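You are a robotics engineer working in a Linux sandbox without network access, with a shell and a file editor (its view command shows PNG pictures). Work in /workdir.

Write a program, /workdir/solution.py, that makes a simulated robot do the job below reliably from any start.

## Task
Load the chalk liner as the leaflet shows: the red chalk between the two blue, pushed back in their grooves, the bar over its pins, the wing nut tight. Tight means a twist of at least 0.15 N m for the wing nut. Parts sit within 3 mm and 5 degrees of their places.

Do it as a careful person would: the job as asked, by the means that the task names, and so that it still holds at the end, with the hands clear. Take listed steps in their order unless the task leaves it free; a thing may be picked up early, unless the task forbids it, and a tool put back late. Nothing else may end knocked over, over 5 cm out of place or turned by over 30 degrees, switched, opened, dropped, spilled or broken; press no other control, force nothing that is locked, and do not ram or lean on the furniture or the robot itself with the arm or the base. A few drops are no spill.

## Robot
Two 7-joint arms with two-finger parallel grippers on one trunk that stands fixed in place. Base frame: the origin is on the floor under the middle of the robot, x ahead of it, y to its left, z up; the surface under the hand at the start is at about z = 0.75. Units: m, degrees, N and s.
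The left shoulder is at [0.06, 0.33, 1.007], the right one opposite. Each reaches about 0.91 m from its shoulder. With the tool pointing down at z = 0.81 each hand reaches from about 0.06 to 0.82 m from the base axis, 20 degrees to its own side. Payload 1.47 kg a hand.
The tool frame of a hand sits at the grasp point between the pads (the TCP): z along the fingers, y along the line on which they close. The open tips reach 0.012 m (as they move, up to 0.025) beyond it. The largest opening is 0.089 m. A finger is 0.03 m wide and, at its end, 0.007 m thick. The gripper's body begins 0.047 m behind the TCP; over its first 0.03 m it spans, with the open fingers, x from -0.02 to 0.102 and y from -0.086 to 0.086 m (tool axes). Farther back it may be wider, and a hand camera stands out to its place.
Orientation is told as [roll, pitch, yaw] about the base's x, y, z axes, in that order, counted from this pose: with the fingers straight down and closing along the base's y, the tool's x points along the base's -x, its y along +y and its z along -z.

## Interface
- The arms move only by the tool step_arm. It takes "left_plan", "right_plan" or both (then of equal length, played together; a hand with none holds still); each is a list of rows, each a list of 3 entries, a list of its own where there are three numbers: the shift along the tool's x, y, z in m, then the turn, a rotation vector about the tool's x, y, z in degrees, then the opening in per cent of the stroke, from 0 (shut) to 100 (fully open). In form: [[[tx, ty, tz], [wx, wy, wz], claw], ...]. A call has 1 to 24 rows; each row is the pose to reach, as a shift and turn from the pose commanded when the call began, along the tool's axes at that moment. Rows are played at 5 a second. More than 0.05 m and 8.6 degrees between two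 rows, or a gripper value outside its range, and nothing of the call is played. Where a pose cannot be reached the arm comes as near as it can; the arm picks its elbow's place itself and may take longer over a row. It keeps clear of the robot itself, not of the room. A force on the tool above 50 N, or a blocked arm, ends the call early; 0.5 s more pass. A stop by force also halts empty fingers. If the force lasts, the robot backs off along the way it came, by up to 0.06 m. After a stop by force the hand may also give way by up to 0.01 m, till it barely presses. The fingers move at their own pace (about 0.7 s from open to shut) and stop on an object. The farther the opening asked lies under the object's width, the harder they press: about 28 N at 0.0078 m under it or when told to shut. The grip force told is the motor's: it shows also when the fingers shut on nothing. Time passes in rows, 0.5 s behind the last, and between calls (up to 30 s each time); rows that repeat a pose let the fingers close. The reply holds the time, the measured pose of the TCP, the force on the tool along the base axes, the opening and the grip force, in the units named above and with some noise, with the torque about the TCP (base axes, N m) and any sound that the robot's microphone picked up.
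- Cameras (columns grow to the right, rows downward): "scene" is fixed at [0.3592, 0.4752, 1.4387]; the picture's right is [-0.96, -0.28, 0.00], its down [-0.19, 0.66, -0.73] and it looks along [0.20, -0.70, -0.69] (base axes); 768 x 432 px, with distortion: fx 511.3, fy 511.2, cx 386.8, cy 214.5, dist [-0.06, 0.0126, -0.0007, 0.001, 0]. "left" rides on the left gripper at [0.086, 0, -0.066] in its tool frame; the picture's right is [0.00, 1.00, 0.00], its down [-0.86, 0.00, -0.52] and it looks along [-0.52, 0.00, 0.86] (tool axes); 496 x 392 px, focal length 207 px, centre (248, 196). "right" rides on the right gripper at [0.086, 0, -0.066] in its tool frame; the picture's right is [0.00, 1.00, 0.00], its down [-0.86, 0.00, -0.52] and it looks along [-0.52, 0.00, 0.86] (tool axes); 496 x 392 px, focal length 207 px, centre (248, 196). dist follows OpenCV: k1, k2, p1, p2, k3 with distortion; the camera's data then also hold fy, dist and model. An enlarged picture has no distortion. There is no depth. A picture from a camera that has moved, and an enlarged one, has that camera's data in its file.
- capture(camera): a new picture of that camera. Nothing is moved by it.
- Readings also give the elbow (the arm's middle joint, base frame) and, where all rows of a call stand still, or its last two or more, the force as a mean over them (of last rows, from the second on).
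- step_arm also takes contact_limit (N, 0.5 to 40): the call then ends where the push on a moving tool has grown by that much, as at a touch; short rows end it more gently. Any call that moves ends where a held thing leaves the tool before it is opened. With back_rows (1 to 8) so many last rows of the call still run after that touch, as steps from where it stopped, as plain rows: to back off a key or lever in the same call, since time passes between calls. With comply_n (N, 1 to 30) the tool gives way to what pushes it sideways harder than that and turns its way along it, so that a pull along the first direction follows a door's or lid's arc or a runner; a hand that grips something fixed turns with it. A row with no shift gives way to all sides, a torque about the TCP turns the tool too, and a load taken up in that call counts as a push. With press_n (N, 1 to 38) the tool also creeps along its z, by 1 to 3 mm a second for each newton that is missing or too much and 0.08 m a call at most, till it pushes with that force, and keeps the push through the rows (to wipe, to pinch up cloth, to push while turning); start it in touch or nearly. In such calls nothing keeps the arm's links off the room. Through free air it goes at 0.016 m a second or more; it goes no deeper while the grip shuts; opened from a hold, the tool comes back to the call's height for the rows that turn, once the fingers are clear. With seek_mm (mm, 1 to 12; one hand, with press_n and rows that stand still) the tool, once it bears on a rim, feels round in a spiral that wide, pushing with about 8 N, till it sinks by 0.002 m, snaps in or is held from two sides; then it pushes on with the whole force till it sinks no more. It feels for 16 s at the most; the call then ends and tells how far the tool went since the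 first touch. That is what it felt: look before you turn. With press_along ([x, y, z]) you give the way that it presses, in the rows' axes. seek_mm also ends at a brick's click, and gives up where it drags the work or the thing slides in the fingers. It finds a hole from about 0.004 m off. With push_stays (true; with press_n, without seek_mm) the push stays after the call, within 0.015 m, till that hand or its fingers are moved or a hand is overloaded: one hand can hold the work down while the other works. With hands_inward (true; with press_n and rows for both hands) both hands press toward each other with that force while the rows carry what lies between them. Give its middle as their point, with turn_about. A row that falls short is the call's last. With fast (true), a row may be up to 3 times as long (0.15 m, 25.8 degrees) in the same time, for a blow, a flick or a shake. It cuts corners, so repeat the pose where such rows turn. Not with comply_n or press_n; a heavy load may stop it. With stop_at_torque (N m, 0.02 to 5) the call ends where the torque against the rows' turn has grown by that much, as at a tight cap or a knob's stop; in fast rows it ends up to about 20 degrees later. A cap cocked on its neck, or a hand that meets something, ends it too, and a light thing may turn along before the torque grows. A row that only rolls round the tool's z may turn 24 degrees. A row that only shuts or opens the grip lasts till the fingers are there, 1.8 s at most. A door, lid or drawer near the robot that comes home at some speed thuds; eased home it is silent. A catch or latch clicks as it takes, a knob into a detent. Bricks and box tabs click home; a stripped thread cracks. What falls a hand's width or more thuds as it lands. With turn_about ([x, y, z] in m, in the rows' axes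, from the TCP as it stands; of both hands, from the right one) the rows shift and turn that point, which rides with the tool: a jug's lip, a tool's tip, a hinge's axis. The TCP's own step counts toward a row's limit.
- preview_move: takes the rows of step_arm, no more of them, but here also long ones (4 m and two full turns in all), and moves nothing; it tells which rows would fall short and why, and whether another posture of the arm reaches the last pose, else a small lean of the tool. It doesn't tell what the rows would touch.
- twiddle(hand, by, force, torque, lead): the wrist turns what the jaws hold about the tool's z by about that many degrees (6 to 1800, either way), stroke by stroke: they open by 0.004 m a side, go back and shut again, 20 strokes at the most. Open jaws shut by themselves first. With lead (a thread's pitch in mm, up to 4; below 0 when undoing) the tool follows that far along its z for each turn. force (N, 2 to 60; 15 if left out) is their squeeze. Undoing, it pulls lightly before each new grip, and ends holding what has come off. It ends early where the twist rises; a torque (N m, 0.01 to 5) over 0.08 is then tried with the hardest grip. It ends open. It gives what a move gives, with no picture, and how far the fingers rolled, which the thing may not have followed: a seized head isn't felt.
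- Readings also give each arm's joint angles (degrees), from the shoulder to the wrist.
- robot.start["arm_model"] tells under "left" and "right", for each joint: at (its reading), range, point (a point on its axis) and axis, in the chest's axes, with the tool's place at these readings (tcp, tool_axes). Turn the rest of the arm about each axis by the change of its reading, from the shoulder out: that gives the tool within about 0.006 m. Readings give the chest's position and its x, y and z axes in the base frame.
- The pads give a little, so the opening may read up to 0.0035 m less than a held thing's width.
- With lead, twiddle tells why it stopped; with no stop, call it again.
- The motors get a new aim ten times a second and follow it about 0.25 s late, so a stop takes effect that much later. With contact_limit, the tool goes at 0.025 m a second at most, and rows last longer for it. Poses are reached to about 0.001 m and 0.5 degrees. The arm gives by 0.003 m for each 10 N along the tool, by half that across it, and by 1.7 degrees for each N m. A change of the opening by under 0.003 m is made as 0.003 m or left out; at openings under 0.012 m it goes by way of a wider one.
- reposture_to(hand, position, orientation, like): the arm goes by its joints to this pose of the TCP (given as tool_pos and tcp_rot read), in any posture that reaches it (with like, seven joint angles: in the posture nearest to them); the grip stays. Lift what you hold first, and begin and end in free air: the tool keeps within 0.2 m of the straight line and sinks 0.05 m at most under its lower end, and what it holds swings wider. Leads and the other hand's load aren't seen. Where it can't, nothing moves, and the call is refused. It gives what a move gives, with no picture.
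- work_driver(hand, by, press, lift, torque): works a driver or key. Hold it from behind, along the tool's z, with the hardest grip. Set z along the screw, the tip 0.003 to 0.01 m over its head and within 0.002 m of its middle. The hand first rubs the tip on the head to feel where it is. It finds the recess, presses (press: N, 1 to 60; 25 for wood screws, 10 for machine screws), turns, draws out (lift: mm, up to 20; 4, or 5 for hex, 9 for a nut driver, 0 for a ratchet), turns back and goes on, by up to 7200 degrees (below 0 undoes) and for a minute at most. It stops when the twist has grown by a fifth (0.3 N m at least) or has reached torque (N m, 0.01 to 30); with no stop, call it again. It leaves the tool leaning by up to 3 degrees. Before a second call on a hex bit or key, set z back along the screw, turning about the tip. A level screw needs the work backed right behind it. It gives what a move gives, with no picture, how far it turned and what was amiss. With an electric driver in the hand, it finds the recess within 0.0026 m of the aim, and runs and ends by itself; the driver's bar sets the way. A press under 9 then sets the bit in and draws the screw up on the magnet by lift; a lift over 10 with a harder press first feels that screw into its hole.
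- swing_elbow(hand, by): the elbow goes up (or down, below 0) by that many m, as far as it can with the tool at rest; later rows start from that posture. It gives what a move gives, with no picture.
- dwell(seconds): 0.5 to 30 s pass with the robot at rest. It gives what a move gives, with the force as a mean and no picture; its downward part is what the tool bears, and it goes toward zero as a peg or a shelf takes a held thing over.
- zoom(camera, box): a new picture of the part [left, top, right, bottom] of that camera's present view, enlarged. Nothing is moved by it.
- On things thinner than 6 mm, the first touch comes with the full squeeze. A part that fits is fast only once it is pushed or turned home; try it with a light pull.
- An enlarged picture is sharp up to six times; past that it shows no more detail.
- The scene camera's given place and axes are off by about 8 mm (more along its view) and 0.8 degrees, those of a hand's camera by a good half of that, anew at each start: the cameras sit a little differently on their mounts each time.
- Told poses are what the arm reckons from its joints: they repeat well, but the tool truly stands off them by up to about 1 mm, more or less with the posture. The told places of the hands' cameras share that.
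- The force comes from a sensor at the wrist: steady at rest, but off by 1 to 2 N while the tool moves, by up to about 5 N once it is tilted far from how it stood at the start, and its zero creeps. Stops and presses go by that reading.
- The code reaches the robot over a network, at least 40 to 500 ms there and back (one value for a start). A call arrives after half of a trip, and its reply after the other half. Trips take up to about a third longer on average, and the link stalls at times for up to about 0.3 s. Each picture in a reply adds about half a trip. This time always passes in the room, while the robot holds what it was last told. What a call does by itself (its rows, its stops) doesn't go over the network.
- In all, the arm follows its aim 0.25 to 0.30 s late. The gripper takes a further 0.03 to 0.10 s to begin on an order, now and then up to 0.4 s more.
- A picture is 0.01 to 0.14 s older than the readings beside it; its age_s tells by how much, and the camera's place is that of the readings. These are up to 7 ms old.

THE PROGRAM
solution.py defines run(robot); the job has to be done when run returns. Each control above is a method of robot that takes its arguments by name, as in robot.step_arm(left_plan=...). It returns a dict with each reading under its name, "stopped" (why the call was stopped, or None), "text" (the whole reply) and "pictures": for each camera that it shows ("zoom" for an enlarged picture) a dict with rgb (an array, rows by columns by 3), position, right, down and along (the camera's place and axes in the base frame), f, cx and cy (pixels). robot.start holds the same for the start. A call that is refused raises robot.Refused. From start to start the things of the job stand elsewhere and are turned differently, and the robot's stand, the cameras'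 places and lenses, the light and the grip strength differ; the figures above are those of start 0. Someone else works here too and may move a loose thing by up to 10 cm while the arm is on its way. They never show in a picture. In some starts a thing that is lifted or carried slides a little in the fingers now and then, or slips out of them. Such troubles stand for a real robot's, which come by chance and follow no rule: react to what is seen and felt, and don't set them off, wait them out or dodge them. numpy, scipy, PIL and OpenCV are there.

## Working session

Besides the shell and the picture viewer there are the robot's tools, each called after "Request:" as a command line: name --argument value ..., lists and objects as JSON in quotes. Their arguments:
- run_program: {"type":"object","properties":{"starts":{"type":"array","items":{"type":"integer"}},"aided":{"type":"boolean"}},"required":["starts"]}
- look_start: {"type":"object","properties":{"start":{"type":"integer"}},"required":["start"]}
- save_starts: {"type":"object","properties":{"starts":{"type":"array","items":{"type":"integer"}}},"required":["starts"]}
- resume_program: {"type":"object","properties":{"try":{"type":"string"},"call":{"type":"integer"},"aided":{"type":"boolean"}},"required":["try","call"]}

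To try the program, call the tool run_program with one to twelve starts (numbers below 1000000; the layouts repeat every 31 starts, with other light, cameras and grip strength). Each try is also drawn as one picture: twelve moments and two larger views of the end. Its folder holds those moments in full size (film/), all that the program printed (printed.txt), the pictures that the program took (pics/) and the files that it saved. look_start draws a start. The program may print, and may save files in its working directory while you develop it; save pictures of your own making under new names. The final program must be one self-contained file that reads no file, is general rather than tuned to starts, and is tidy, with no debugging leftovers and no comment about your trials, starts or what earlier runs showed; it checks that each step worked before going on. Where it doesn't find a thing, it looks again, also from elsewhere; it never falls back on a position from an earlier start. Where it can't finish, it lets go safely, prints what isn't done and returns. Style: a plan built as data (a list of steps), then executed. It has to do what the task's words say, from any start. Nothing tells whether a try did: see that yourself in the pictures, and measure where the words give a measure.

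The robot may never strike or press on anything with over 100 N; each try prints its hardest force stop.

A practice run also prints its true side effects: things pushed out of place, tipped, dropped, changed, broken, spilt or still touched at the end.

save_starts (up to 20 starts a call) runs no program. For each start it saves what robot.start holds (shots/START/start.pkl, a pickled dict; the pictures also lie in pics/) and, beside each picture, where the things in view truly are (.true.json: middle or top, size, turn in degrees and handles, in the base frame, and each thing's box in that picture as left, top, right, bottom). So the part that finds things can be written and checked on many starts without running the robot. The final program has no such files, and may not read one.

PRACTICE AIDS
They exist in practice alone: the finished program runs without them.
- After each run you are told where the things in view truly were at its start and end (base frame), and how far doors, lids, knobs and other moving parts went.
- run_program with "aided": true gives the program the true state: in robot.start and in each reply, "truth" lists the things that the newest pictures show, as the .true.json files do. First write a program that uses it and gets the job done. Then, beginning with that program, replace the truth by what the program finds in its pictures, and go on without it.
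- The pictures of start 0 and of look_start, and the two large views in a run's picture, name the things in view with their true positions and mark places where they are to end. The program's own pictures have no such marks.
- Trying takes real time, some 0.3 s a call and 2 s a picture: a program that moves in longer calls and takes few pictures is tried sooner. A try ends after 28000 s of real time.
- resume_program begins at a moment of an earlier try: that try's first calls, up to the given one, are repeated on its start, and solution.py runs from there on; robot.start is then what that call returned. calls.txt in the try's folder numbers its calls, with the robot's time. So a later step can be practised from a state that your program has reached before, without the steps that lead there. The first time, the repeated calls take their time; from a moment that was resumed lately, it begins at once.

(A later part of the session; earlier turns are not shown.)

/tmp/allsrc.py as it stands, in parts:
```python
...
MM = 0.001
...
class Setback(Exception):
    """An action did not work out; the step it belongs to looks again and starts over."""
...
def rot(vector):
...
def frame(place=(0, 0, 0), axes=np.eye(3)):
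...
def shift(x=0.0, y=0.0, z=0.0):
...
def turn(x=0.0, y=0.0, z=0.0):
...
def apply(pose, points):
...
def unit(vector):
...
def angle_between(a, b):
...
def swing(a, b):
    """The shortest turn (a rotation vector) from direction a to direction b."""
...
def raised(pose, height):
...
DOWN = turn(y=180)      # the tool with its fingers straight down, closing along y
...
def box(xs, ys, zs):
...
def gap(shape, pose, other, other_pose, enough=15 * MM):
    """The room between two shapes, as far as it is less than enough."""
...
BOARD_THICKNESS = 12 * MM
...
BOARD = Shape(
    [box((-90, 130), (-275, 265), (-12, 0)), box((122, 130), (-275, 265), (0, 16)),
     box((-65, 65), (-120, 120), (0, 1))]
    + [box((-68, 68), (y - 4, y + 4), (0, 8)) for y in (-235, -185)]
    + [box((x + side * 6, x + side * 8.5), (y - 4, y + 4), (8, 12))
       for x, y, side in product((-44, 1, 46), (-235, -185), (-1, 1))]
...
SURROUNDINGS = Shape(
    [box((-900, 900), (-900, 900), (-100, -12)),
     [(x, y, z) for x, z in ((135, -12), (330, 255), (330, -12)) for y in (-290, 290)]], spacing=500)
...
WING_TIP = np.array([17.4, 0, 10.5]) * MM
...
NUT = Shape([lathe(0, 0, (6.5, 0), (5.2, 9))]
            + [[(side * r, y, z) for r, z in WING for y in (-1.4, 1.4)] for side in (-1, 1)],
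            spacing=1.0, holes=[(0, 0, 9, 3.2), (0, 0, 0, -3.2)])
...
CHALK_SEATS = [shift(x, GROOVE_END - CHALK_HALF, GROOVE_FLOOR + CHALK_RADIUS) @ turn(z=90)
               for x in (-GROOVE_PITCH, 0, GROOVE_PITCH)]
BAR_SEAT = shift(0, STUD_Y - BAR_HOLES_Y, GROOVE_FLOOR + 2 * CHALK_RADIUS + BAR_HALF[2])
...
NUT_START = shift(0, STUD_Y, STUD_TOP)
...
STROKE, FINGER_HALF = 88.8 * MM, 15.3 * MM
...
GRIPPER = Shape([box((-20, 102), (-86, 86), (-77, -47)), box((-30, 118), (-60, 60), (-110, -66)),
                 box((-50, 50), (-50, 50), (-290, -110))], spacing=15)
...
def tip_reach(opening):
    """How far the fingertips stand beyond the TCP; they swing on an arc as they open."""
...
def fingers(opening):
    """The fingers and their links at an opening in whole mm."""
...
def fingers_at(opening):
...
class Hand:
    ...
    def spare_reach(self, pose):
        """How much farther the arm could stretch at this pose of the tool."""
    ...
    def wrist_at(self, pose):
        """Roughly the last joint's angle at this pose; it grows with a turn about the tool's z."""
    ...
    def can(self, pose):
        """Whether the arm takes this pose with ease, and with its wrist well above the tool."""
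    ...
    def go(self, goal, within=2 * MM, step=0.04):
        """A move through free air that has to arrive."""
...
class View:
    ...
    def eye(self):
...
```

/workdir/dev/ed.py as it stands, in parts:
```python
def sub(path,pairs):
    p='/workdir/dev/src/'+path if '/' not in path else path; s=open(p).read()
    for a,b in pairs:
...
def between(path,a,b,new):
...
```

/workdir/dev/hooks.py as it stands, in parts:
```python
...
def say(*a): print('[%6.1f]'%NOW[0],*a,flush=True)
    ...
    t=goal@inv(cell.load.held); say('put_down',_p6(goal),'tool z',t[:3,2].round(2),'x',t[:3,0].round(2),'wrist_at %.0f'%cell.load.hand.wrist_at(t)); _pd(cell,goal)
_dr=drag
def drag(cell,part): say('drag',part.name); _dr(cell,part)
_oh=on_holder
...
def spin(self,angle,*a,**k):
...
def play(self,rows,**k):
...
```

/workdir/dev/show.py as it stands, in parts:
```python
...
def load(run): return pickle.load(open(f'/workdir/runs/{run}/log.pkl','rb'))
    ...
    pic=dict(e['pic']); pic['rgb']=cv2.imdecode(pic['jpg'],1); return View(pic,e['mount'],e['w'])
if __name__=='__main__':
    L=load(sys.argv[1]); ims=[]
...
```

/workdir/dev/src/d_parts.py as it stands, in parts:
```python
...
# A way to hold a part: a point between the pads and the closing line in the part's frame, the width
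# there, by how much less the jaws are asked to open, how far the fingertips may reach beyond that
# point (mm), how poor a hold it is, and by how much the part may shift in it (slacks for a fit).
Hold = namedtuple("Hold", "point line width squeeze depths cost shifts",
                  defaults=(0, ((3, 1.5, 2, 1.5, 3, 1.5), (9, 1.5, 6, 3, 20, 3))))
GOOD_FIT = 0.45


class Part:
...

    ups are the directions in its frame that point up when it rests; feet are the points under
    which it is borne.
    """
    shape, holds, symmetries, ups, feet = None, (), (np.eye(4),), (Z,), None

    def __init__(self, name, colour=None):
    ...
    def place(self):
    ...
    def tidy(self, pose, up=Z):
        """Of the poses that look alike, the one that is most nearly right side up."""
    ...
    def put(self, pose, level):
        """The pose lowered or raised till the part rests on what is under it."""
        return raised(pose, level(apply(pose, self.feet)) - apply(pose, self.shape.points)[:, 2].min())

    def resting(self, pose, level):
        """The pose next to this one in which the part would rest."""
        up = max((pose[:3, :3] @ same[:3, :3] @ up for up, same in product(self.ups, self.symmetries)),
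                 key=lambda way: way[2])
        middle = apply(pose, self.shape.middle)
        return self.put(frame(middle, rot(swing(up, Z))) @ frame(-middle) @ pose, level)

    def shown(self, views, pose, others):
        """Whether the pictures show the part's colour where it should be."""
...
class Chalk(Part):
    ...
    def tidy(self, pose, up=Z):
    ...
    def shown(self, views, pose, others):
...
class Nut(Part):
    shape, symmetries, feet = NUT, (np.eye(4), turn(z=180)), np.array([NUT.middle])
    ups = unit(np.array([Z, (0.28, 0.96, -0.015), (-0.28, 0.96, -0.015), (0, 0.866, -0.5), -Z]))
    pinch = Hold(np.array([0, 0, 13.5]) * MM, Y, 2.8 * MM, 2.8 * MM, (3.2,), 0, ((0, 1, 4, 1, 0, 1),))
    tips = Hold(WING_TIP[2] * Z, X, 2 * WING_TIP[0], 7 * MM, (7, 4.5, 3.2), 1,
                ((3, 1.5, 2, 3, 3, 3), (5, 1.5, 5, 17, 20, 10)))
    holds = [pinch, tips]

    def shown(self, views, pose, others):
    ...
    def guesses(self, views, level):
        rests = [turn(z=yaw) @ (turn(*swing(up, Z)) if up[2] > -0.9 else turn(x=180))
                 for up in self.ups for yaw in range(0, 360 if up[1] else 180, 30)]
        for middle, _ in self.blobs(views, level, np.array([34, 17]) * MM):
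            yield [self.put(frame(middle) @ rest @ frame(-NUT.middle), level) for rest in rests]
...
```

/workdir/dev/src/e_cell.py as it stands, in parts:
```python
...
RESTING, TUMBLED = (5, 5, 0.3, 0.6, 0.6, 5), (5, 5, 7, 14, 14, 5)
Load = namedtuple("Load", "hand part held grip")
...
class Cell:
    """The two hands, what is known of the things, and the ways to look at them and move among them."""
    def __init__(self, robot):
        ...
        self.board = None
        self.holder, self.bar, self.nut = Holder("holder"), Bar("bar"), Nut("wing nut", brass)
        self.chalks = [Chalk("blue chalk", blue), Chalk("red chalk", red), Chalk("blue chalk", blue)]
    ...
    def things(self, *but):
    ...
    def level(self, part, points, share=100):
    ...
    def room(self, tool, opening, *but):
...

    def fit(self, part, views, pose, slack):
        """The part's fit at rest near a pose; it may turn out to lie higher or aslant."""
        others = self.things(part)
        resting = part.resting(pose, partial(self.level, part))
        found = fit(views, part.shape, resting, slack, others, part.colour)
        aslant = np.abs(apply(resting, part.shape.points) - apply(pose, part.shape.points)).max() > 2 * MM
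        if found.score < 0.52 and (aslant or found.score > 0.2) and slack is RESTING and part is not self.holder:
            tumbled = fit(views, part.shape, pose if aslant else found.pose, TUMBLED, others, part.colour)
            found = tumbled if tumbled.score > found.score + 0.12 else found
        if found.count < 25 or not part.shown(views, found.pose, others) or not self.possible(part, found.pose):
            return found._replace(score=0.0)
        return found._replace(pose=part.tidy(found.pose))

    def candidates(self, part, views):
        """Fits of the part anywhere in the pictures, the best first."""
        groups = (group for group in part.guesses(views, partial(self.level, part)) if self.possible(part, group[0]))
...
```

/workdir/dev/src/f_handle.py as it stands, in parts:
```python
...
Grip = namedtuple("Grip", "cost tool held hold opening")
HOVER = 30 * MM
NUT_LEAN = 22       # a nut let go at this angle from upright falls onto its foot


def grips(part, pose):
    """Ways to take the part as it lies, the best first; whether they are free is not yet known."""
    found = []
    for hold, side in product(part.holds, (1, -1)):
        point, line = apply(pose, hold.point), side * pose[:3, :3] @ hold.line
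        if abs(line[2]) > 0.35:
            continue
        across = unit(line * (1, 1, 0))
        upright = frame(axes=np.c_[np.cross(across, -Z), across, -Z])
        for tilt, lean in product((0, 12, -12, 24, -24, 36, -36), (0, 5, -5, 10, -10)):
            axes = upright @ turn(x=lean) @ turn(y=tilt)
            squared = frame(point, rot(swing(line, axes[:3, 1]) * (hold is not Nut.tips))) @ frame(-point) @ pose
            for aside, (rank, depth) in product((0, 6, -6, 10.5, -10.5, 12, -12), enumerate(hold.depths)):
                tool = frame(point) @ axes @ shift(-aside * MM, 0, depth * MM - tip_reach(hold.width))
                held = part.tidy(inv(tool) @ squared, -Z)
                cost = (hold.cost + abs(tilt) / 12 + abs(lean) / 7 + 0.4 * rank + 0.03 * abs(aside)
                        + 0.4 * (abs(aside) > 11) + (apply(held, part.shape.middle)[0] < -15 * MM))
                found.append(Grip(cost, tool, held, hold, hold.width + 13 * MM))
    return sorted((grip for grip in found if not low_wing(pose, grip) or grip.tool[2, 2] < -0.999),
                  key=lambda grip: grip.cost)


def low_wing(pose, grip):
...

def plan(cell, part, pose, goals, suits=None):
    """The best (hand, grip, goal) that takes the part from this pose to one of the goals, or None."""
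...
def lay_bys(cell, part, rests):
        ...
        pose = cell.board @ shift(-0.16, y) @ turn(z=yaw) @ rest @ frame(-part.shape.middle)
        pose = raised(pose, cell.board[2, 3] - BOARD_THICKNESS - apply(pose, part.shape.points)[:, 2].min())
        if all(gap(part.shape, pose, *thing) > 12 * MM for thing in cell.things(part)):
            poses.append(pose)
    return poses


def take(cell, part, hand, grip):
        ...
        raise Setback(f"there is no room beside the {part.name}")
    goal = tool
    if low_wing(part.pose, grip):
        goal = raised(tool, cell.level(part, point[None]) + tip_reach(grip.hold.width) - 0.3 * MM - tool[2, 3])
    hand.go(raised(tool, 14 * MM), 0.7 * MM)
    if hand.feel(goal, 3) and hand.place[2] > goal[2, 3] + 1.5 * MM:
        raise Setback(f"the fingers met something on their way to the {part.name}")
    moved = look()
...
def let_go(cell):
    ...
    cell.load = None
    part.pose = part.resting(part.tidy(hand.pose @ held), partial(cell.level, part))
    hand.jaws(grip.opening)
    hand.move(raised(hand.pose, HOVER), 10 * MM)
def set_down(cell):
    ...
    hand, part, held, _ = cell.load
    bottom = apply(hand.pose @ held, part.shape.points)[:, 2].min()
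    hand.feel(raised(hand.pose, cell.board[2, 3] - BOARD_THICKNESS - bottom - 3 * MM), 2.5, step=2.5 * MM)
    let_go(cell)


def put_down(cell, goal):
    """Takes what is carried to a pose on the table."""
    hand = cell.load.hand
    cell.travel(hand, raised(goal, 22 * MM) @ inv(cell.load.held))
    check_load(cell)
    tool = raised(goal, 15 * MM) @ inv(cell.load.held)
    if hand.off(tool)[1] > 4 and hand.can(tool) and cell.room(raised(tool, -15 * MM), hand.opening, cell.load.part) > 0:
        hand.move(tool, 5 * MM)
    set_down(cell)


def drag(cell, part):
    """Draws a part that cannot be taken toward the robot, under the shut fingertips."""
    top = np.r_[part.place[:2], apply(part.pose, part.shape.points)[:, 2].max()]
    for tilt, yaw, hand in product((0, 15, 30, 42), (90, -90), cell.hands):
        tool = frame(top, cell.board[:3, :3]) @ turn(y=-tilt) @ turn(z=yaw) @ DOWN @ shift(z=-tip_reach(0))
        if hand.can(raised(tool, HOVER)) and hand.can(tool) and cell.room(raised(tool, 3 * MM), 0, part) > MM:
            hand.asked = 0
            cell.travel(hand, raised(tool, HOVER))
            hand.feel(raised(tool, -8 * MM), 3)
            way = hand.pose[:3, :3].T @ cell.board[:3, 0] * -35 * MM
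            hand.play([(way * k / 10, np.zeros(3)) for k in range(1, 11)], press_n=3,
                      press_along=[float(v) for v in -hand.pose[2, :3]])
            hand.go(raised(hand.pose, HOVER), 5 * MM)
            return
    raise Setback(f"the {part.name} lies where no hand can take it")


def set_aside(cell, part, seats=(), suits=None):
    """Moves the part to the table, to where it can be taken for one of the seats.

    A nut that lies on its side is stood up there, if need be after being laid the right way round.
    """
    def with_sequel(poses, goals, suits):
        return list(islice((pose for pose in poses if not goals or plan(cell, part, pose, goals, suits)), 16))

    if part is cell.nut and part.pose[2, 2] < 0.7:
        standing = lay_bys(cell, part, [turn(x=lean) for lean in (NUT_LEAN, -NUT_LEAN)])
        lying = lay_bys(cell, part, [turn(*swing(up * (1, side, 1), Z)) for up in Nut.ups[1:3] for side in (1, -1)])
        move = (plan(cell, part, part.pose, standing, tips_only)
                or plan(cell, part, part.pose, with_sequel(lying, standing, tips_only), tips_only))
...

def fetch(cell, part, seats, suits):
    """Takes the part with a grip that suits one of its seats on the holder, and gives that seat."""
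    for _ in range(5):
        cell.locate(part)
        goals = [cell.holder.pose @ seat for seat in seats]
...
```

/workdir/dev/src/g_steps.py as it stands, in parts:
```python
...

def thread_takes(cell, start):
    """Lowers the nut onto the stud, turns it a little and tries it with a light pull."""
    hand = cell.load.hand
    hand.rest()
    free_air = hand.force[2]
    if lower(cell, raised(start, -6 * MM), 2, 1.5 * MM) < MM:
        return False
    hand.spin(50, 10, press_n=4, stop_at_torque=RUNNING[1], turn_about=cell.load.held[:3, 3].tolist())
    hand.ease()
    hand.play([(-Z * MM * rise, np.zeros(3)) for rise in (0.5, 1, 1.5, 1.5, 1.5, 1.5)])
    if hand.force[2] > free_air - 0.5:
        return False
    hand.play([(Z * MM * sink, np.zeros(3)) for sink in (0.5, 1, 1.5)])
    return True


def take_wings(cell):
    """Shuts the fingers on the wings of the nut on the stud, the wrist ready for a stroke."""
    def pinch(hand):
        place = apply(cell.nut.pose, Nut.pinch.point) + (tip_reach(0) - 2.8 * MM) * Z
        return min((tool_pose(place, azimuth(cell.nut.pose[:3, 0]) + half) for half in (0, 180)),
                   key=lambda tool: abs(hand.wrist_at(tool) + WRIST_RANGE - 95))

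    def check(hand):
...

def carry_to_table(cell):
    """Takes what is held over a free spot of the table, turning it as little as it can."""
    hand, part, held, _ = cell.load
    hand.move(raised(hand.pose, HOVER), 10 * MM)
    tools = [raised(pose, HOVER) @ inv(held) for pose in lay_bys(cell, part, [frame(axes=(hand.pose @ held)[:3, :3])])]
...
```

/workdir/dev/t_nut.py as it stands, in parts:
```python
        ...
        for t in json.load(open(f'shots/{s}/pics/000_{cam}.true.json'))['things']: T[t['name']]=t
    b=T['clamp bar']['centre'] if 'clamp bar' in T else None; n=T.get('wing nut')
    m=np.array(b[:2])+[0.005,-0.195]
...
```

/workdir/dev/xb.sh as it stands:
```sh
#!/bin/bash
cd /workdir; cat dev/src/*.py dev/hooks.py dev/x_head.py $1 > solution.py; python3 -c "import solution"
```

```bash
cd /workdir; cp -r dev/src /tmp/src_020; python3 - <<'E'
import sys; sys.path.insert(0,'dev')
from t_plan import truth
T=truth(27); print(T['liner parts board']); print([k for k in T])
from ed import *
sub('d_parts.py',[
('''# there, by how much less the jaws are asked to open, how far the fingertips may reach beyond that
# point (mm), how poor a hold it is, and by how much the part may shift in it (slacks for a fit).
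Hold = namedtuple("Hold", "point line width squeeze depths cost shifts",
                  defaults=(0, ((3, 1.5, 2, 1.5, 3, 1.5), (9, 1.5, 6, 3, 20, 3))))
''','''# there, by how much less the jaws are asked to open, how far the fingertips may reach beyond that
# point (mm), how poor a hold it is, by how much the part may shift in it (slacks for a fit), by how
# much the jaws may lean against the line, and how far the point may be from the pads' middle (mm).
Hold = namedtuple("Hold", "point line width squeeze depths cost shifts leans asides",
                  defaults=(0, ((3, 1.5, 2, 1.5, 3, 1.5), (9, 1.5, 6, 3, 20, 3)),
                            (0, 5, -5, 10, -10), (0, 6, -6, 10.5, -10.5, 12, -12)))
'''),
('''    ups are the directions in its frame that point up when it rests; feet are the points under
    which it is borne.
    """
    shape, holds, symmetries, ups, feet = None, (), (np.eye(4),), (Z,), None
''','''    ups are the directions in its frame that point up when it rests; feet are the points under
    which it is borne.
    """
    shape, holds, symmetries, ups, feet = None, (), (np.eye(4),), (Z,), None
'''),
('''        return raised(pose, level(apply(pose, self.feet)) - apply(pose, self.shape.points)[:, 2].min())

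    def resting(self, pose, level):
        """The pose next to this one in which the part would rest."""
        up = max((pose[:3, :3] @ same[:3, :3] @ up for up, same in product(self.ups, self.symmetries)),
                 key=lambda way: way[2])
        middle = apply(pose, self.shape.middle)
        return self.put(frame(middle, rot(swing(up, Z))) @ frame(-middle) @ pose, level)
''','''        return raised(pose, level(apply(pose, self.feet)) - self.bottom(pose))

    def bottom(self, pose):
        return apply(pose, self.shape.points)[:, 2].min()

    def rests(self, pose, level):
        """The poses next to this one in which the part would rest, the nearest first."""
        ups = np.unique([(same[:3, :3] @ up).round(6) for up, same in product(self.ups, self.symmetries)], axis=0)
        ups = sorted(ups @ pose[:3, :3].T, key=lambda up: -up[2])
        middle = apply(pose, self.shape.middle)
        return [self.put(frame(middle, rot(swing(up, Z))) @ frame(-middle) @ pose, level)
                for up in ups if up is ups[0] or angle_between(up, ups[0]) < 25]
'''),
('''    shape, symmetries, feet = NUT, (np.eye(4), turn(z=180)), np.array([NUT.middle])
    ups = unit(np.array([Z, (0.28, 0.96, -0.015), (-0.28, 0.96, -0.015), (0, 0.866, -0.5), -Z]))
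''','''    """It stands on its foot, lies on the tops of its wings, or lies on its hub, rolled to some degree."""
    shape, symmetries, feet = NUT, (np.eye(4), turn(z=180)), np.array([(0, 0, 4.5 * MM)])
    ups = [Z, rot(X * -30)[:, 1], *(rot(Z * roll)[:, 1] for roll in (0, 16, -16, 24, -24))]
'''),
('''    tips = Hold(WING_TIP[2] * Z, X, 2 * WING_TIP[0], 7 * MM, (7, 4.5, 3.2), 1,
                ((3, 1.5, 2, 3, 3, 3), (5, 1.5, 5, 17, 20, 10)))
    holds = [pinch, tips]
''','''    loosely = ((3, 1.5, 2, 3, 3, 3), (5, 1.5, 5, 17, 20, 10))
    tips = Hold(WING_TIP[2] * Z, X, 2 * WING_TIP[0], 7 * MM, (7, 5.2, 3.7), 1, loosely, (0,))
    ends = Hold(NUT.middle, Z, NUT.high[2], 7 * MM, (5.4, 4.2), 1.5, loosely, (0, 5, -5), (0,))
    holds = [pinch, tips, ends]

    def bottom(self, pose):
        """A wing's tip does not count: it may hang over an edge."""
        return apply(pose, NUT.points[np.abs(NUT.points[:, 0]) < 12 * MM])[:, 2].min()
'''),
('''        rests = [turn(z=yaw) @ (turn(*swing(up, Z)) if up[2] > -0.9 else turn(x=180))
                 for up in self.ups for yaw in range(0, 360 if up[1] else 180, 30)]
''','''        rests = [turn(z=yaw) @ turn(*swing(up, Z))
                 for up in self.ups[:5] for yaw in range(0, 360 if up[1] else 180, 30)]
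'''),
])
between('e_cell.py','    def fit(self, part, views','    def candidates','''    def fit(self, part, views, pose, slack):
        """The part's fit at rest near a pose; it may turn out to lie higher or aslant."""
        others = self.things(part)
        rests = part.rests(pose, partial(self.level, part))
        found = max((fit(views, part.shape, rest, slack, others, part.colour)
                     for rest in (rests if slack is RESTING else rests[:1])), key=lambda one: one.score)
        aslant = np.abs(apply(rests[0], part.shape.points) - apply(pose, part.shape.points)).max() > 2 * MM
        if found.score < 0.52 and (aslant or found.score > 0.2) and slack is RESTING and part is not self.holder:
            tumbled = fit(views, part.shape, pose if aslant else found.pose, TUMBLED, others, part.colour)
            found = tumbled if tumbled.score > found.score + 0.12 else found
        if found.count < 25 or not part.shown(views, found.pose, others) or not self.possible(part, found.pose):
            return found._replace(score=0.0)
        return found._replace(pose=part.tidy(found.pose))

''')
between('f_handle.py','def grips(part','def plan(','''def grips(part, pose):
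    """Ways to take the part as it lies, the best first; whether they are free is not yet known."""
    found = []
    for hold, side in product(part.holds, (1, -1)):
        point, line = apply(pose, hold.point), side * pose[:3, :3] @ hold.line
        if abs(line[2]) > 0.48:
            continue
        across = unit(np.cross(line, -Z))
        square = frame(axes=np.c_[across, line, np.cross(across, line)])
        for tilt, lean in product((0, 12, -12, 24, -24, 36, -36), hold.leans):
            axes = square @ turn(x=lean) @ turn(y=tilt)
            squared = frame(point, rot(swing(line, axes[:3, 1]))) @ frame(-point) @ pose
            for aside, (rank, depth) in product(hold.asides, enumerate(hold.depths)):
                tool = frame(point) @ axes @ shift(-aside * MM, 0, depth * MM - tip_reach(hold.width))
                held = part.tidy(inv(tool) @ squared, -Z)
                cost = (hold.cost + abs(tilt) / 12 + abs(lean) / 7 + 0.4 * rank + 0.03 * abs(aside)
                        + 0.4 * (abs(aside) > 11) + (apply(held, part.shape.middle)[0] < -15 * MM))
                found.append(Grip(cost, tool, held, hold, hold.width + 13 * MM))
    return sorted(found, key=lambda grip: grip.cost)


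''')
sub('f_handle.py',[
('''    goal = tool
    if low_wing(part.pose, grip):
        goal = raised(tool, cell.level(part, point[None]) + tip_reach(grip.hold.width) - 0.3 * MM - tool[2, 3])
    hand.go(raised(tool, 14 * MM), 0.7 * MM)
    if hand.feel(goal, 3) and hand.place[2] > goal[2, 3] + 1.5 * MM:
''','''    hand.go(raised(tool, 14 * MM), 0.7 * MM)
    if hand.feel(tool, 3) and hand.place[2] > tool[2, 3] + 1.5 * MM:
'''),
('''    part.pose = part.resting(part.tidy(hand.pose @ held), partial(cell.level, part))
''','''    part.pose = part.rests(part.tidy(hand.pose @ held), partial(cell.level, part))[0]
'''),
('''    bottom = apply(hand.pose @ held, part.shape.points)[:, 2].min()
    hand.feel(raised(hand.pose, cell.board[2, 3] - BOARD_THICKNESS - bottom - 3 * MM), 2.5, step=2.5 * MM)
''','''    above_table = part.bottom(hand.pose @ held) - cell.board[2, 3] + BOARD_THICKNESS
    hand.feel(raised(hand.pose, -above_table - 3 * MM), 2.5, step=2.5 * MM)
'''),
('''        pose = raised(pose, cell.board[2, 3] - BOARD_THICKNESS - apply(pose, part.shape.points)[:, 2].min())
        if all(gap(part.shape, pose, *thing) > 12 * MM for thing in cell.things(part)):
            poses.append(pose)
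    return poses
''','''        pose = raised(pose, cell.board[2, 3] - BOARD_THICKNESS - part.bottom(pose))
        if all(gap(part.shape, pose, *thing) > 12 * MM for thing in cell.things(part)):
            poses.append(pose)
    return poses


def ledges(cell):
    """Poses in which the nut lies on the board's front edge, its lower wing sticking out over it.

    The pads end short of the fingertips, so only there can they get behind that wing's tip.
    """
    nut, poses = cell.nut, []
    for y, side, same in product((0.07, 0.135, -0.15), (90, -90), nut.symmetries):
        pose = cell.board @ shift(BOARD.low[0] + 11.5 * MM, y) @ turn(y=-16) @ turn(x=side) @ same
        pose = raised(pose, cell.board[2, 3] - nut.bottom(pose))
        if all(gap(NUT, pose, *thing) > 12 * MM for thing in cell.things(nut)[1:]):
            poses.append(pose)
    return poses
'''),
])
between('f_handle.py','def put_down(','def fetch(','''def put_down(cell, goal):
    """Takes what is carried to a pose on the table or the board."""
    hand, part = cell.load[:2]
    cell.travel(hand, raised(goal, 22 * MM) @ inv(cell.load.held))
    check_load(cell)
    tool = goal @ inv(cell.load.held)
    if not hand.can(tool) or cell.room(tool, hand.opening, part) < -MM:
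        tool = frame(goal[:3, 3] - part.pose[:3, 3]) @ hand.pose
    hand.move(raised(tool, 10 * MM), 5 * MM)
    set_down(cell)


def nudge(cell, part):
    """Pushes a part that cannot be taken into the open with the shut fingertips, if it can toward the robot."""
    corners = apply(part.pose, part.shape.points)
    for heading, tilt, yaw in product((180, 135, -135, 90, -90, 45, -45, 0), (0, 15, 30), (90, -90, 0, 180)):
        way = cell.board[:3, :3] @ rot(Z * heading)[:, 0]
        ends = [raised(frame(way * reach) @ part.pose, MM) for reach in (NUDGE / 2, NUDGE)]
        if (apply(inv(cell.board), part.place + way * NUDGE)[0] < -0.19
                or any(gap(part.shape, end, *thing) < 0 for end in ends for thing in cell.things(part))):
            continue
        touch = frame(part.place, cell.board[:3, :3]) @ turn(y=-tilt) @ turn(z=heading + yaw) @ DOWN
        tips = apply(touch, box((-FINGER_HALF, FINGER_HALF), (-7 * MM, 7 * MM), (tip_reach(0),)))
        touch = frame(part.place - tips.mean(axis=0)) @ raised(
            touch, corners[:, 2].min() + 2.5 * MM - part.place[2] + np.ptp(tips[:, 2]) / 2)
        while min(gap(fingers(0), raised(touch, up), part.shape, part.pose) for up in (0, 10 * MM)) < 3 * MM:
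            touch = frame(-MM * way) @ touch
        path = [raised(touch, HOVER), touch, frame(way * NUDGE / 2) @ touch, frame(way * NUDGE) @ touch]
        able = [hand for hand in cell.hands if all(hand.can(tool) for tool in path)]
        if able and all(cell.room(tool, 0, part) > MM for tool in path):
            hand = min(able, key=lambda hand: hand in cell.parked)
            hand.asked = 0
            cell.travel(hand, path[0])
            if not hand.feel(touch, 3):
                hand.feel(path[-1], 4)
                part.pose = frame(hand.place - touch[:3, 3]) @ part.pose
                hand.move(frame(-4 * MM * way) @ hand.pose)
            hand.move(raised(hand.pose, HOVER), 10 * MM)
            return
    raise Setback(f"the {part.name} lies where no hand can take it")


def set_aside(cell, part, seats=(), suits=None):
    """Moves the part to the table, to where it can be taken for one of the seats.

    A nut that lies on its side is stood up there, if need be by way of the board's edge.
    """
    if part is cell.nut and part.pose[2, 2] < 0.7:
        standing = lay_bys(cell, part, [turn(x=lean) for lean in (NUT_LEAN, -NUT_LEAN)])
        move = plan(cell, part, part.pose, standing, tips_only) or plan(cell, part, part.pose, ledges(cell))
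    else:
        handy = (pose for pose in lay_bys(cell, part, [np.eye(4)])
                 if not seats or plan(cell, part, pose, seats, suits))
        move = plan(cell, part, part.pose, list(islice(handy, 16)))
    if move:
        pick(cell, part, *move[:2])
        put_down(cell, move[2])
    else:
        nudge(cell, part)


''')
sub('f_handle.py',[('HOVER = 30 * MM\n','HOVER, NUDGE = 30 * MM, 32 * MM\n'),('for _ in range(5):\n        cell.locate(part)','for _ in range(8):\n        cell.locate(part)')])
between('g_steps.py','def thread_takes','def take_wings','''def thread_takes(cell, start):
    """Lowers the nut onto the stud, turns it a little and tries it with a light pull."""
    def inch(way):
        hand.play([(Z * way, np.zeros(3))] * 4)

    hand = cell.load.hand
    hand.rest()
    free_air = hand.force[2]
    if lower(cell, raised(start, -6 * MM), 2, 1.5 * MM) < MM:
        return False
    hand.spin(50, 10, press_n=4, stop_at_torque=RUNNING[1], turn_about=cell.load.held[:3, 3].tolist())
    seated = hand.place[2]
    for _ in range(12):
        inch(-MM)
        if hand.force[2] < free_air - 0.5:
            inch(MM)
            return True
        if hand.place[2] > seated + 2 * MM:
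            break
    return False


''')
sub('g_steps.py',[('''        try:
            carry_to_table(cell)
        finally:
''','''        try:
            if load.part is not cell.nut or norm(on_holder(cell, cell.nut, NUT_START)[0]) > 10 * MM:
                carry_to_table(cell)
        finally:
''')])
sub('dev/hooks.py'.replace('dev/','/workdir/dev/'),[("_dr=drag\ndef drag(cell,part): say('drag',part.name)","_dr=nudge\ndef nudge(cell,part): say('nudge',part.name)")])
E
cat > dev/t_plan.py <<'E'
import sys; sys.path.insert(0,'/workdir/dev')
from lib import *
import json, lib
def truth(s):
    T={}
    for f in glob.glob(f'/workdir/shots/{s}/pics/*.true.json'):
        j=json.load(open(f))
        for t in (j if isinstance(j,list) else j.get('things',j)): T[t['name']]=t
    return T
OUT=[]
def mock(s):
    T=truth(s); b=np.array(T['clamp bar']['centre'][:2])+(0.005,-0.195)
    class R: start=pickle.load(open(f'/workdir/shots/{s}/start.pkl','rb'))
    c=Cell(R); c.board=shift(*b,0.762); c.holder.pose=shift(*b,0.763); c.bar.pose=c.holder.pose@BAR_SEAT
    for k in range(3): c.chalks[k].pose=c.holder.pose@CHALK_SEATS[k]
    c.parked={c.left}; c.locate=lambda part: None
    def travel(hand,goal,*a): hand.pose=goal; OUT.append('nudge %s z%s'%(hand.side[0],goal[:3,2].round(1)))
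    c.travel=travel
    for h in c.hands:
        def feel(goal,*a,h=h,**k):
            if norm((goal-h.pose)[:2,3])>0.02: OUT.append('by %s;'%((goal-h.pose)[:2,3]*1000).round())
            h.pose=goal; return False
        h.feel=feel; h.move=lambda *a,**k: None
    return c,T
def pick(cell,part,hand,grip):
    cell.load=Load(hand,part,grip.held,grip); cell.parked=set(cell.hands)-{hand}
    OUT.append('%s %s c%.1f z%s'%(hand.side[0],['pinch','tips','ends'][[h is grip.hold for h in part.holds].index(True)] if part is cell.nut else '',grip.cost,grip.tool[:3,2].round(1)))
def put_down(cell,goal):
    l=cell.load; cell.load=None; t=goal@inv(l.held)
    if goal[2,3]>0.76: goal=frame(goal[:3,3]-0.0009*X)@turn(y=-8)@frame(-goal[:3,3])@goal
    l.part.pose=l.part.rests(goal,partial(cell.level,l.part))[0]
    OUT.append('-> %s z%s w%.0f;'%('LEDGE' if goal[2,3]>0.76 else 'table',t[:3,2].round(1),l.hand.wrist_at(t)))
lib.pick,lib.put_down=pick,put_down
if __name__=='__main__':
  for s in map(int,sys.argv[2:]):
    for k in map(int,sys.argv[1]):
      for flip in (0,180):
        c,T=mock(s); n=T['wing nut']; OUT.clear()
        R=turn(z=n['yaw']+flip)@turn(*swing(Nut.ups[k],Z))
        c.nut.pose=c.nut.put(frame(n['centre'])@R@frame(-NUT.middle),partial(c.level,c.nut))
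        t=time.time()
        try: fetch(c,c.nut,[NUT_START@turn(z=y) for y in range(0,360,30)],square_pinch)
        except Setback as e: OUT.append(str(e))
        print(s,k,flip,'%.1fs'%(time.time()-t),' '.join(OUT),flush=True)
E
(python3 dev/t_plan.py 23 1 4 6 9 14 > /tmp/p1 2>&1 &  python3 dev/t_plan.py 23 16 17 18 22 27 28 > /tmp/p2 2>&1; wait); cat /tmp/p1 /tmp/p2
```

```text
{'name': 'liner parts board', 'centre': [0.595, -0.03, 0.764], 'size': [0.54, 0.22, 0.028], 'yaw': -90.0, 'tilt': 0, 'foot_top_z': [0.75, 0.778], 'box': [0, 182, 124, 265]}
['blue chalk', 'red chalk', 'clamp bar', 'wing nut', 'liner holder', 'liner parts board']
1 2 0 1.3s l tips c1.4 z[ 0.  0. -1.] -> LEDGE z[ 0.3  0.  -1. ] w-137; l tips c1.2 z[ 0.4 -0.  -0.9] -> table z[ 0.  -0.9 -0.4] w40; l pinch c0.0 z[ 0.  0. -1.]
1 2 180 0.2s l tips c1.6 z[ 0.  0. -1.] -> table z[ 0.  -0.9 -0.4] w40; l pinch c0.0 z[ 0.  0. -1.]
1 3 0 0.5s l ends c1.5 z[ 0. -0. -1.] -> LEDGE z[ 0.  0. -1.] w-38; l tips c1.2 z[ 0.4  0.  -0.9] -> table z[-0.  -0.9 -0.4] w40; l pinch c0.0 z[ 0.  0. -1.]
1 3 180 0.6s l ends c1.5 z[-0.  0. -1.] -> LEDGE z[ 0.  0. -1.] w142; l tips c1.2 z[ 0.4  0.  -0.9] -> table z[-0.  -0.9 -0.4] w40; l pinch c0.0 z[ 0.  0. -1.]
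4 2 0 0.2s l tips c1.6 z[ 0.  0. -1.] -> table z[ 0.  -0.9 -0.4] w48; l pinch c0.0 z[ 0.  0. -1.]
4 2 180 1.2s l tips c1.7 z[ 0.  0. -1.] -> LEDGE z[ 0.3  0.  -1. ] w-128; l tips c1.2 z[ 0.4 -0.  -0.9] -> table z[ 0.  -0.9 -0.4] w48; l pinch c0.0 z[ 0.  0. -1.]
4 3 0 7.3s nudge l z[ 0.3  0.  -1. ] by [ 0. 32.]; nudge l z[ 0.3  0.  -1. ] by [ 0. 32.]; nudge l z[ 0.3  0.  -1. ] by [ 0. 32.]; l ends c1.5 z[-0. -0. -1.] -> LEDGE z[ 0.  0. -1.] w-29; l tips c1.2 z[ 0.4  0.  -0.9] -> table z[-0.  -0.9 -0.4] w48; l pinch c0.0 z[ 0.  0. -1.]
4 3 180 8.3s nudge l z[ 0.3  0.  -1. ] by [ 0. 32.]; nudge l z[ 0.3  0.  -1. ] by [ 0. 32.]; nudge l z[ 0.3  0.  -1. ] by [ 0. 32.]; l ends c1.5 z[ 0.  0. -1.] -> LEDGE z[ 0.  0. -1.] w151; l tips c1.2 z[ 0.4  0.  -0.9] -> table z[-0.  -0.9 -0.4] w48; l pinch c0.0 z[ 0.  0. -1.]
6 2 0 6.5s nudge l z[ 0.3  0.  -1. ] by [ 0. 32.]; nudge l z[ 0.3  0.  -1. ] by [ 0. 32.]; nudge l z[ 0.3  0.  -1. ] by [-23. -23.]; l tips c1.6 z[ 0.  0. -1.] -> table z[-0.  -0.9 -0.4] w37; l pinch c0.0 z[ 0.  0. -1.]
6 2 180 7.4s nudge l z[ 0.3  0.  -1. ] by [ 0. 32.]; nudge l z[ 0.3  0.  -1. ] by [ 0. 32.]; nudge l z[ 0.3  0.  -1. ] by [-23. -23.]; l tips c1.4 z[ 0.  0. -1.] -> LEDGE z[ 0.3  0.  -1. ] w-139; l tips c1.2 z[ 0.4 -0.  -0.9] -> table z[ 0.  -0.9 -0.4] w37; l pinch c0.0 z[ 0.  0. -1.]
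6 3 0 8.7s nudge l z[ 0.3  0.  -1. ] by [ 0. 32.]; nudge l z[ 0.3  0.  -1. ] by [ 0. 32.]; nudge l z[ 0.3  0.  -1. ] by [-23. -23.]; nudge l z[ 0.3 -0.  -1. ] by [-32.   0.]; nudge l z[ 0.  0. -1.] by [-23.  23.]; l ends c1.5 z[-0. -0. -1.] -> LEDGE z[ 0.  0. -1.] w139; l tips c1.2 z[ 0.4  0.  -0.9] -> table z[-0.  -0.9 -0.4] w37; l pinch c0.0 z[ 0.  0. -1.]
6 3 180 2.2s the wing nut lies where no hand can take it
9 2 0 3.8s nudge l z[ 0.3  0.  -1. ] by [ 0. 32.]; nudge l z[ 0.3  0.  -1. ] by [ 0. 32.]; l tips c5.6 z[ 0.4 -0.4 -0.8] -> LEDGE z[ 0.2  0.6 -0.8] w-149; l tips c1.2 z[ 0.4 -0.  -0.9] -> table z[ 0.  -0.9 -0.4] w32; l pinch c0.0 z[ 0.  0. -1.]
9 2 180 1.4s the wing nut lies where no hand can take it
9 3 0 5.8s nudge l z[ 0.3  0.  -1. ] by [ 0. 32.]; nudge l z[ 0.3  0.  -1. ] by [ 0. 32.]; nudge l z[ 0.5  0.  -0.9] by [-32.   0.]; l ends c1.5 z[-0.  0. -1.] -> LEDGE z[ 0.  0. -1.] w134; l tips c1.2 z[ 0.4  0.  -0.9] -> table z[-0.  -0.9 -0.4] w32; l pinch c0.0 z[ 0.  0. -1.]
9 3 180 1.2s the wing nut lies where no hand can take it
14 2 0 3.4s nudge l z[ 0.5  0.  -0.9] by [ 0. 32.]; nudge l z[ 0.5  0.  -0.9] by [ 0. 32.]; nudge l z[ 0.5  0.  -0.9] by [ 0. 32.]; l tips c4.1 z[ 0.4 -0.1 -0.9] -> LEDGE z[ 0.3 -0.4 -0.9] w44; l tips c1.2 z[ 0.4 -0.  -0.9] -> table z[ 0.  -0.9 -0.4] w38; r pinch c0.0 z[ 0.  0. -1.]
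14 2 180 3.3s nudge l z[ 0.5  0.  -0.9] by [ 0. 32.]; nudge l z[ 0.5  0.  -0.9] by [ 0. 32.]; nudge l z[ 0.5  0.  -0.9] by [ 0. 32.]; l tips c4.1 z[ 0.4 -0.1 -0.9] -> LEDGE z[ 0.3  0.4 -0.9] w-143; l tips c1.2 z[ 0.4 -0.  -0.9] -> table z[ 0.  -0.9 -0.4] w38; r pinch c0.0 z[ 0.  0. -1.]
14 3 0 3.6s nudge l z[ 0.5  0.  -0.9] by [ 0. 32.]; nudge l z[ 0.5  0.  -0.9] by [ 0. 32.]; nudge l z[ 0.5  0.  -0.9] by [ 0. 32.]; l tips c2.7 z[ 0.2 -0.3 -0.9] -> LEDGE z[ 0.3 -0.2 -0.9] w-132; l tips c1.2 z[ 0.4 -0.  -0.9] -> table z[ 0.  -0.9 -0.4] w38; r pinch c0.0 z[ 0.  0. -1.]
14 3 180 3.9s nudge l z[ 0.5  0.  -0.9] by [ 0. 32.]; nudge l z[ 0.5  0.  -0.9] by [ 0. 32.]; nudge l z[ 0.5  0.  -0.9] by [ 0. 32.]; nudge l z[ 0.5  0.  -0.9] by [-32.   0.]; nudge l z[ 0.3 -0.  -1. ] by [-32.   0.]; l ends c2.6 z[ 0.1 -0.  -1. ] -> LEDGE z[ 0. -0. -1.] w132; l tips c1.2 z[ 0.4  0.  -0.9] -> table z[-0.  -0.9 -0.4] w38; r pinch c0.0 z[ 0.  0. -1.]
16 2 0 4.9s nudge l z[ 0.3  0.  -1. ] by [ 0. 32.]; nudge l z[ 0.3  0.  -1. ] by [ 0. 32.]; nudge l z[ 0.3  0.  -1. ] by [ 0. 32.]; l tips c2.8 z[ 0.2 -0.1 -1. ] -> LEDGE z[ 0.3  0.2 -0.9] w-134; l tips c1.2 z[ 0.4 -0.  -0.9] -> table z[ 0.  -0.9 -0.4] w45; l pinch c0.0 z[ 0.  0. -1.]
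16 2 180 5.6s nudge l z[ 0.3  0.  -1. ] by [ 0. 32.]; nudge l z[ 0.3  0.  -1. ] by [ 0. 32.]; nudge l z[ 0.3  0.  -1. ] by [ 0. 32.]; nudge l z[ 0.3 -0.  -1. ] by [-32.   0.]; l tips c1.6 z[ 0.  0. -1.] -> LEDGE z[ 0.3  0.  -1. ] w49; l tips c1.2 z[ 0.4 -0.  -0.9] -> table z[ 0.  -0.9 -0.4] w45; l pinch c0.0 z[ 0.  0. -1.]
16 3 0 4.7s nudge l z[ 0.3  0.  -1. ] by [ 0. 32.]; nudge l z[ 0.3  0.  -1. ] by [ 0. 32.]; nudge l z[ 0.3  0.  -1. ] by [ 0. 32.]; l ends c2.2 z[ 0.1 -0.  -1. ] -> LEDGE z[ 0. -0. -1.] w147; l tips c1.2 z[ 0.4  0.  -0.9] -> table z[-0.  -0.9 -0.4] w45; l pinch c0.0 z[ 0.  0. -1.]
16 3 180 3.5s nudge l z[ 0.3  0.  -1. ] by [ 0. 32.]; nudge l z[ 0.3  0.  -1. ] by [ 0. 32.]; l tips c2.6 z[ 0.2 -0.3 -0.9] -> LEDGE z[ 0.3 -0.2 -0.9] w51; l tips c1.2 z[ 0.4 -0.  -0.9] -> table z[ 0.  -0.9 -0.4] w45; l pinch c0.0 z[ 0.  0. -1.]
17 2 0 0.9s l tips c1.4 z[ 0.  0. -1.] -> LEDGE z[ 0.3  0.  -1. ] w-137; l tips c1.2 z[ 0.4 -0.  -0.9] -> table z[ 0.  -0.9 -0.4] w40; l pinch c0.0 z[ 0.  0. -1.]
17 2 180 0.2s l tips c1.6 z[ 0.  0. -1.] -> table z[-0.  -0.9 -0.4] w40; l pinch c0.0 z[ 0.  0. -1.]
17 3 0 1.0s l ends c1.5 z[ 0.  0. -1.] -> LEDGE z[ 0.  0. -1.] w142; l tips c1.2 z[ 0.4  0.  -0.9] -> table z[-0.  -0.9 -0.4] w40; l pinch c0.0 z[ 0.  0. -1.]
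17 3 180 0.7s l ends c1.5 z[-0. -0. -1.] -> LEDGE z[ 0.  0. -1.] w-38; l tips c1.2 z[ 0.4  0.  -0.9] -> table z[-0.  -0.9 -0.4] w40; l pinch c0.0 z[ 0.  0. -1.]
18 2 0 0.2s l tips c1.6 z[ 0.  0. -1.] -> table z[ 0.  -0.9 -0.4] w36; l pinch c0.0 z[ 0.  0. -1.]
18 2 180 1.1s l tips c1.4 z[ 0.  0. -1.] -> LEDGE z[ 0.3  0.  -1. ] w-141; l tips c1.2 z[ 0.4 -0.  -0.9] -> table z[ 0.  -0.9 -0.4] w36; l pinch c0.0 z[ 0.  0. -1.]
18 3 0 3.8s nudge l z[-0. -0. -1.] by [-32.   0.]; nudge l z[ 0.  0. -1.] by [ 0. 32.]; nudge l z[-0. -0. -1.] by [-32.   0.]; l ends c1.5 z[-0. -0. -1.] -> LEDGE z[ 0.  0. -1.] w137; l tips c1.2 z[ 0.4  0.  -0.9] -> table z[-0.  -0.9 -0.4] w36; l pinch c0.0 z[ 0.  0. -1.]
18 3 180 2.7s nudge l z[ 0.  0. -1.] by [-23.  23.]; nudge l z[ 0.  0. -1.] by [-23.  23.]; l tips c1.2 z[ 0.2 -0.2 -1. ] -> table z[ 0.  -0.9 -0.4] w36; l pinch c0.0 z[ 0.  0. -1.]
22 2 0 2.0s nudge l z[ 0.5 -0.  -0.9] by [-23.  23.]; l tips c1.6 z[ 0.  0. -1.] -> table z[-0.  -0.9 -0.4] w51; l pinch c0.0 z[ 0.  0. -1.]
22 2 180 2.3s nudge l z[ 0.5  0.  -0.9] by [-23. -23.]; l tips c1.6 z[ 0.  0. -1.] -> table z[ 0.  -0.9 -0.4] w51; l pinch c0.0 z[ 0.  0. -1.]
22 3 0 1.2s l ends c1.5 z[-0.  0. -1.] -> LEDGE z[ 0.  0. -1.] w152; l tips c1.2 z[ 0.4  0.  -0.9] -> table z[-0.  -0.9 -0.4] w51; l pinch c0.0 z[ 0.  0. -1.]
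22 3 180 0.5s l ends c1.5 z[ 0. -0. -1.] -> LEDGE z[ 0.  0. -1.] w-28; l tips c1.2 z[ 0.4  0.  -0.9] -> table z[-0.  -0.9 -0.4] w51; l pinch c0.0 z[ 0.  0. -1.]
27 2 0 0.2s l tips c1.6 z[ 0.  0. -1.] -> table z[-0.  -0.9 -0.4] w37; l pinch c0.0 z[ 0.  0. -1.]
27 2 180 1.3s l tips c1.4 z[ 0.  0. -1.] -> LEDGE z[ 0.3  0.  -1. ] w-139; l tips c1.2 z[ 0.4 -0.  -0.9] -> table z[ 0.  -0.9 -0.4] w37; l pinch c0.0 z[ 0.  0. -1.]
27 3 0 5.7s nudge l z[ 0.3 -0.  -1. ] by [-32.   0.]; nudge l z[-0.  0. -1.] by [ 0. 32.]; nudge l z[ 0.3  0.  -1. ] by [-23.  23.]; l ends c1.5 z[-0. -0. -1.] -> LEDGE z[ 0.  0. -1.] w139; l tips c1.2 z[ 0.4  0.  -0.9] -> table z[-0.  -0.9 -0.4] w37; l pinch c0.0 z[ 0.  0. -1.]
27 3 180 4.8s nudge l z[ 0.3 -0.  -1. ] by [-32.   0.]; nudge l z[-0.  0. -1.] by [ 0. 32.]; nudge l z[ 0.3  0.  -1. ] by [-23.  23.]; l tips c1.3 z[ 0.2 -0.2 -1. ] -> table z[ 0.  -0.9 -0.4] w36; l pinch c0.0 z[ 0.  0. -1.]
28 2 0 0.4s r tips c5.6 z[ 0.3  0.5 -0.8] -> LEDGE z[ 0.2  0.6 -0.8] w-54; r tips c1.2 z[ 0.4 -0.  -0.9] -> table z[ 0.  -0.9 -0.4] w136; r pinch c0.0 z[ 0.  0. -1.]
28 2 180 0.4s r tips c5.6 z[ 0.3  0.5 -0.8] -> LEDGE z[ 0.2 -0.6 -0.8] w137; r tips c1.2 z[ 0.4 -0.  -0.9] -> table z[ 0.  -0.9 -0.4] w136; r pinch c0.0 z[ 0.  0. -1.]
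28 3 0 0.8s nudge l z[ 0.3 -0.  -1. ] by [-32.   0.]; nudge l z[ 0.3  0.  -1. ] by [ 0. 32.]; nudge l z[ 0.3 -0.  -1. ] by [-23.  23.]; l ends c1.5 z[-0. -0. -1.] -> LEDGE z[ 0.  0. -1.] w135; l tips c1.2 z[ 0.4  0.  -0.9] -> table z[-0.  -0.9 -0.4] w35; r pinch c0.0 z[ 0.  0. -1.]
28 3 180 6.4s nudge l z[ 0.3 -0.  -1. ] by [-32.   0.]; nudge l z[ 0.3  0.  -1. ] by [ 0. 32.]; nudge l z[ 0.3 -0.  -1. ] by [-32.   0.]; nudge l z[-0.  0. -1.] by [-32.   0.]; l ends c1.5 z[ 0.  0. -1.] -> LEDGE z[ 0.  0. -1.] w-45; l tips c1.2 z[ 0.4  0.  -0.9] -> table z[-0.  -0.9 -0.4] w35; r pinch c0.0 z[ 0.  0. -1.]
```

```bash
cd /workdir; cat > dev/t_why.py <<'E'
from t_plan import *
for s in map(int,sys.argv[2:]):
  for k in map(int,sys.argv[1]):
    c,T=mock(s); n=T['wing nut']; R=turn(z=n['yaw'])@turn(*swing(Nut.ups[k],Z))
    c.nut.pose=c.nut.put(frame(n['centre'])@R@frame(-NUT.middle),partial(c.level,c.nut))
    print(s,k,'rel',(apply(inv(c.board),c.nut.place)*1000).round(),n['yaw'])
    for hold,name in zip(Nut.holds[1:],('tips','ends')):
        rows=[]
        for g in grips(c.nut,c.nut.pose):
            if g.hold is not hold or g.cost>3.6: continue
            t=g.tool; F=fingers_at(g.opening)
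            rows.append((min(gap(F,t,BOARD,c.board),gap(fingers_at(hold.width),t,BOARD,c.board))*1000,gap(GRIPPER,t,SURROUNDINGS,c.board,0.05)*1000,gap(F,t,SURROUNDINGS,c.board)*1000,c.left.spare_reach(raised(t,HOVER))*1000,c.left.wrist_at(t),g.cost))
        rows=np.array(rows); 
        if len(rows): print('  ',name); print(rows[np.argsort(-np.minimum(rows[:,0],np.minimum(rows[:,1]-6,rows[:,3]-7)))[:3]].round(1))
E
cd dev; python3 t_why.py 2 4 6 9 14 16 22 28; cd ..; grep -h -o '{[^{]*leaflet[^}]*}' shots/27/pics/*.true.json | head -2; python3 - <<'E'
import json,glob
for s in range(31):
  for f in glob.glob(f'/workdir/shots/{s}/pics/*.true.json'):
    j=json.load(open(f))
    for t in (j if isinstance(j,list) else j.get('things',j)):
        if 'leaflet' in t['name'] and s<6: print(s,t)
E
```

```text
4 2 rel [106. 188.   7.] -81.0
   tips
[[  2.8  50.   15.  104.5 149.7   2. ]
 [  2.8  50.   15.  108.8 149.5   2.1]
 [  2.8  50.   15.  110.3 149.5   2.6]]
   ends
[[  -3.3    5.8   10.4  110.  -119.8    2.5]
 [  -3.3    5.7   10.4  110.    60.2    2.5]
 [  -3.3    3.1   12.6   97.  -120.2    1.9]]
6 2 rel [106. 197.   7.] -56.0
   tips
[[ -2.5  29.3  12.9  90.3 115.8   1.8]
 [ -2.5  30.4  14.7  90.2 115.8   2.2]
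 [ -2.5  31.3  15.   90.  115.8   2.6]]
   ends
[[  -3.     6.9    9.7   81.  -153.3    1.5]
 [  -3.     7.6   10.4   80.9 -153.3    1.9]
 [  -3.4   15.3   10.6   96.6 -153.4    2.2]]
9 2 rel [108. 212.   7.] -136.0
   tips
[[  -3.2    7.1    0.5   66.3 -166.4    1.2]
 [  -3.2    8.2    1.6   66.1 -166.4    1.6]
 [  -3.3    3.8   -2.9   61.  -166.6    1.8]]
   ends
[[ -2.9  12.1   8.5  69.7 103.8   1.5]
 [ -2.9  12.8   9.2  69.6 103.8   1.9]
 [ -3.2  19.8   9.5  90.2 103.9   2.2]]
14 2 rel [100. 183.   7.] 71.0
   tips
[[ -3.8  21.9  11.2   7.  -15.6   3.6]
 [ -3.8  39.8  11.2   7.  164.4   3.6]
 [ -3.8  20.3   9.6   6.3 -15.6   3.2]]
   ends
[[  -4.    -4.4   12.8  -66.  -105.6    2.6]
 [  -4.    17.2   12.8  -66.    74.4    2.6]
 [  -4.    16.4   11.6  -66.1   74.4    2.2]]
16 2 rel [107. 190.   7.] -109.0
   tips
[[  2.8  46.1  15.   53.8 174.5   2.6]
 [  2.1  44.9  15.   52.3 174.5   2.1]
 [  1.3  45.2  14.7  53.9 174.5   2.2]]
   ends
[[-3.8  3.6  8.5 52.  85.2  3.2]
 [-3.8  2.5 10.4 40.2 84.3  1.9]
 [-3.9  7.1 10.4 47.6 84.   2.5]]
22 2 rel [ 93. 177.   7.] -170.0
   tips
[[  -1.8   13.5   12.9   63.4 -120.6    1.8]
 [  -1.8   14.6   14.7   63.3 -120.6    2.2]
 [  -1.8   15.4   15.    63.1 -120.6    2.6]]
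   ends
[[  2.3  50.   14.7  59.3 148.2   1.9]
 [  1.1  50.   13.5  59.4 148.2   1.5]
 [  0.8  50.   12.8  65.8 148.4   2.6]]
28 2 rel [ 84. 205.   7.] -36.0
   tips
[[ -2.   24.2  11.2   4.1 -89.    3.6]
 [ -2.   39.8  11.2   4.1  91.    3.6]
 [ -3.7  22.9   9.6   4.  -88.9   3.2]]
   ends
[[  -0.8   49.2   11.6   33.2 -178.6    2.9]
 [  -0.8    6.8   11.6   33.2    1.4    2.9]
 [  -2.    48.3   10.4   33.  -178.6    2.5]]
```

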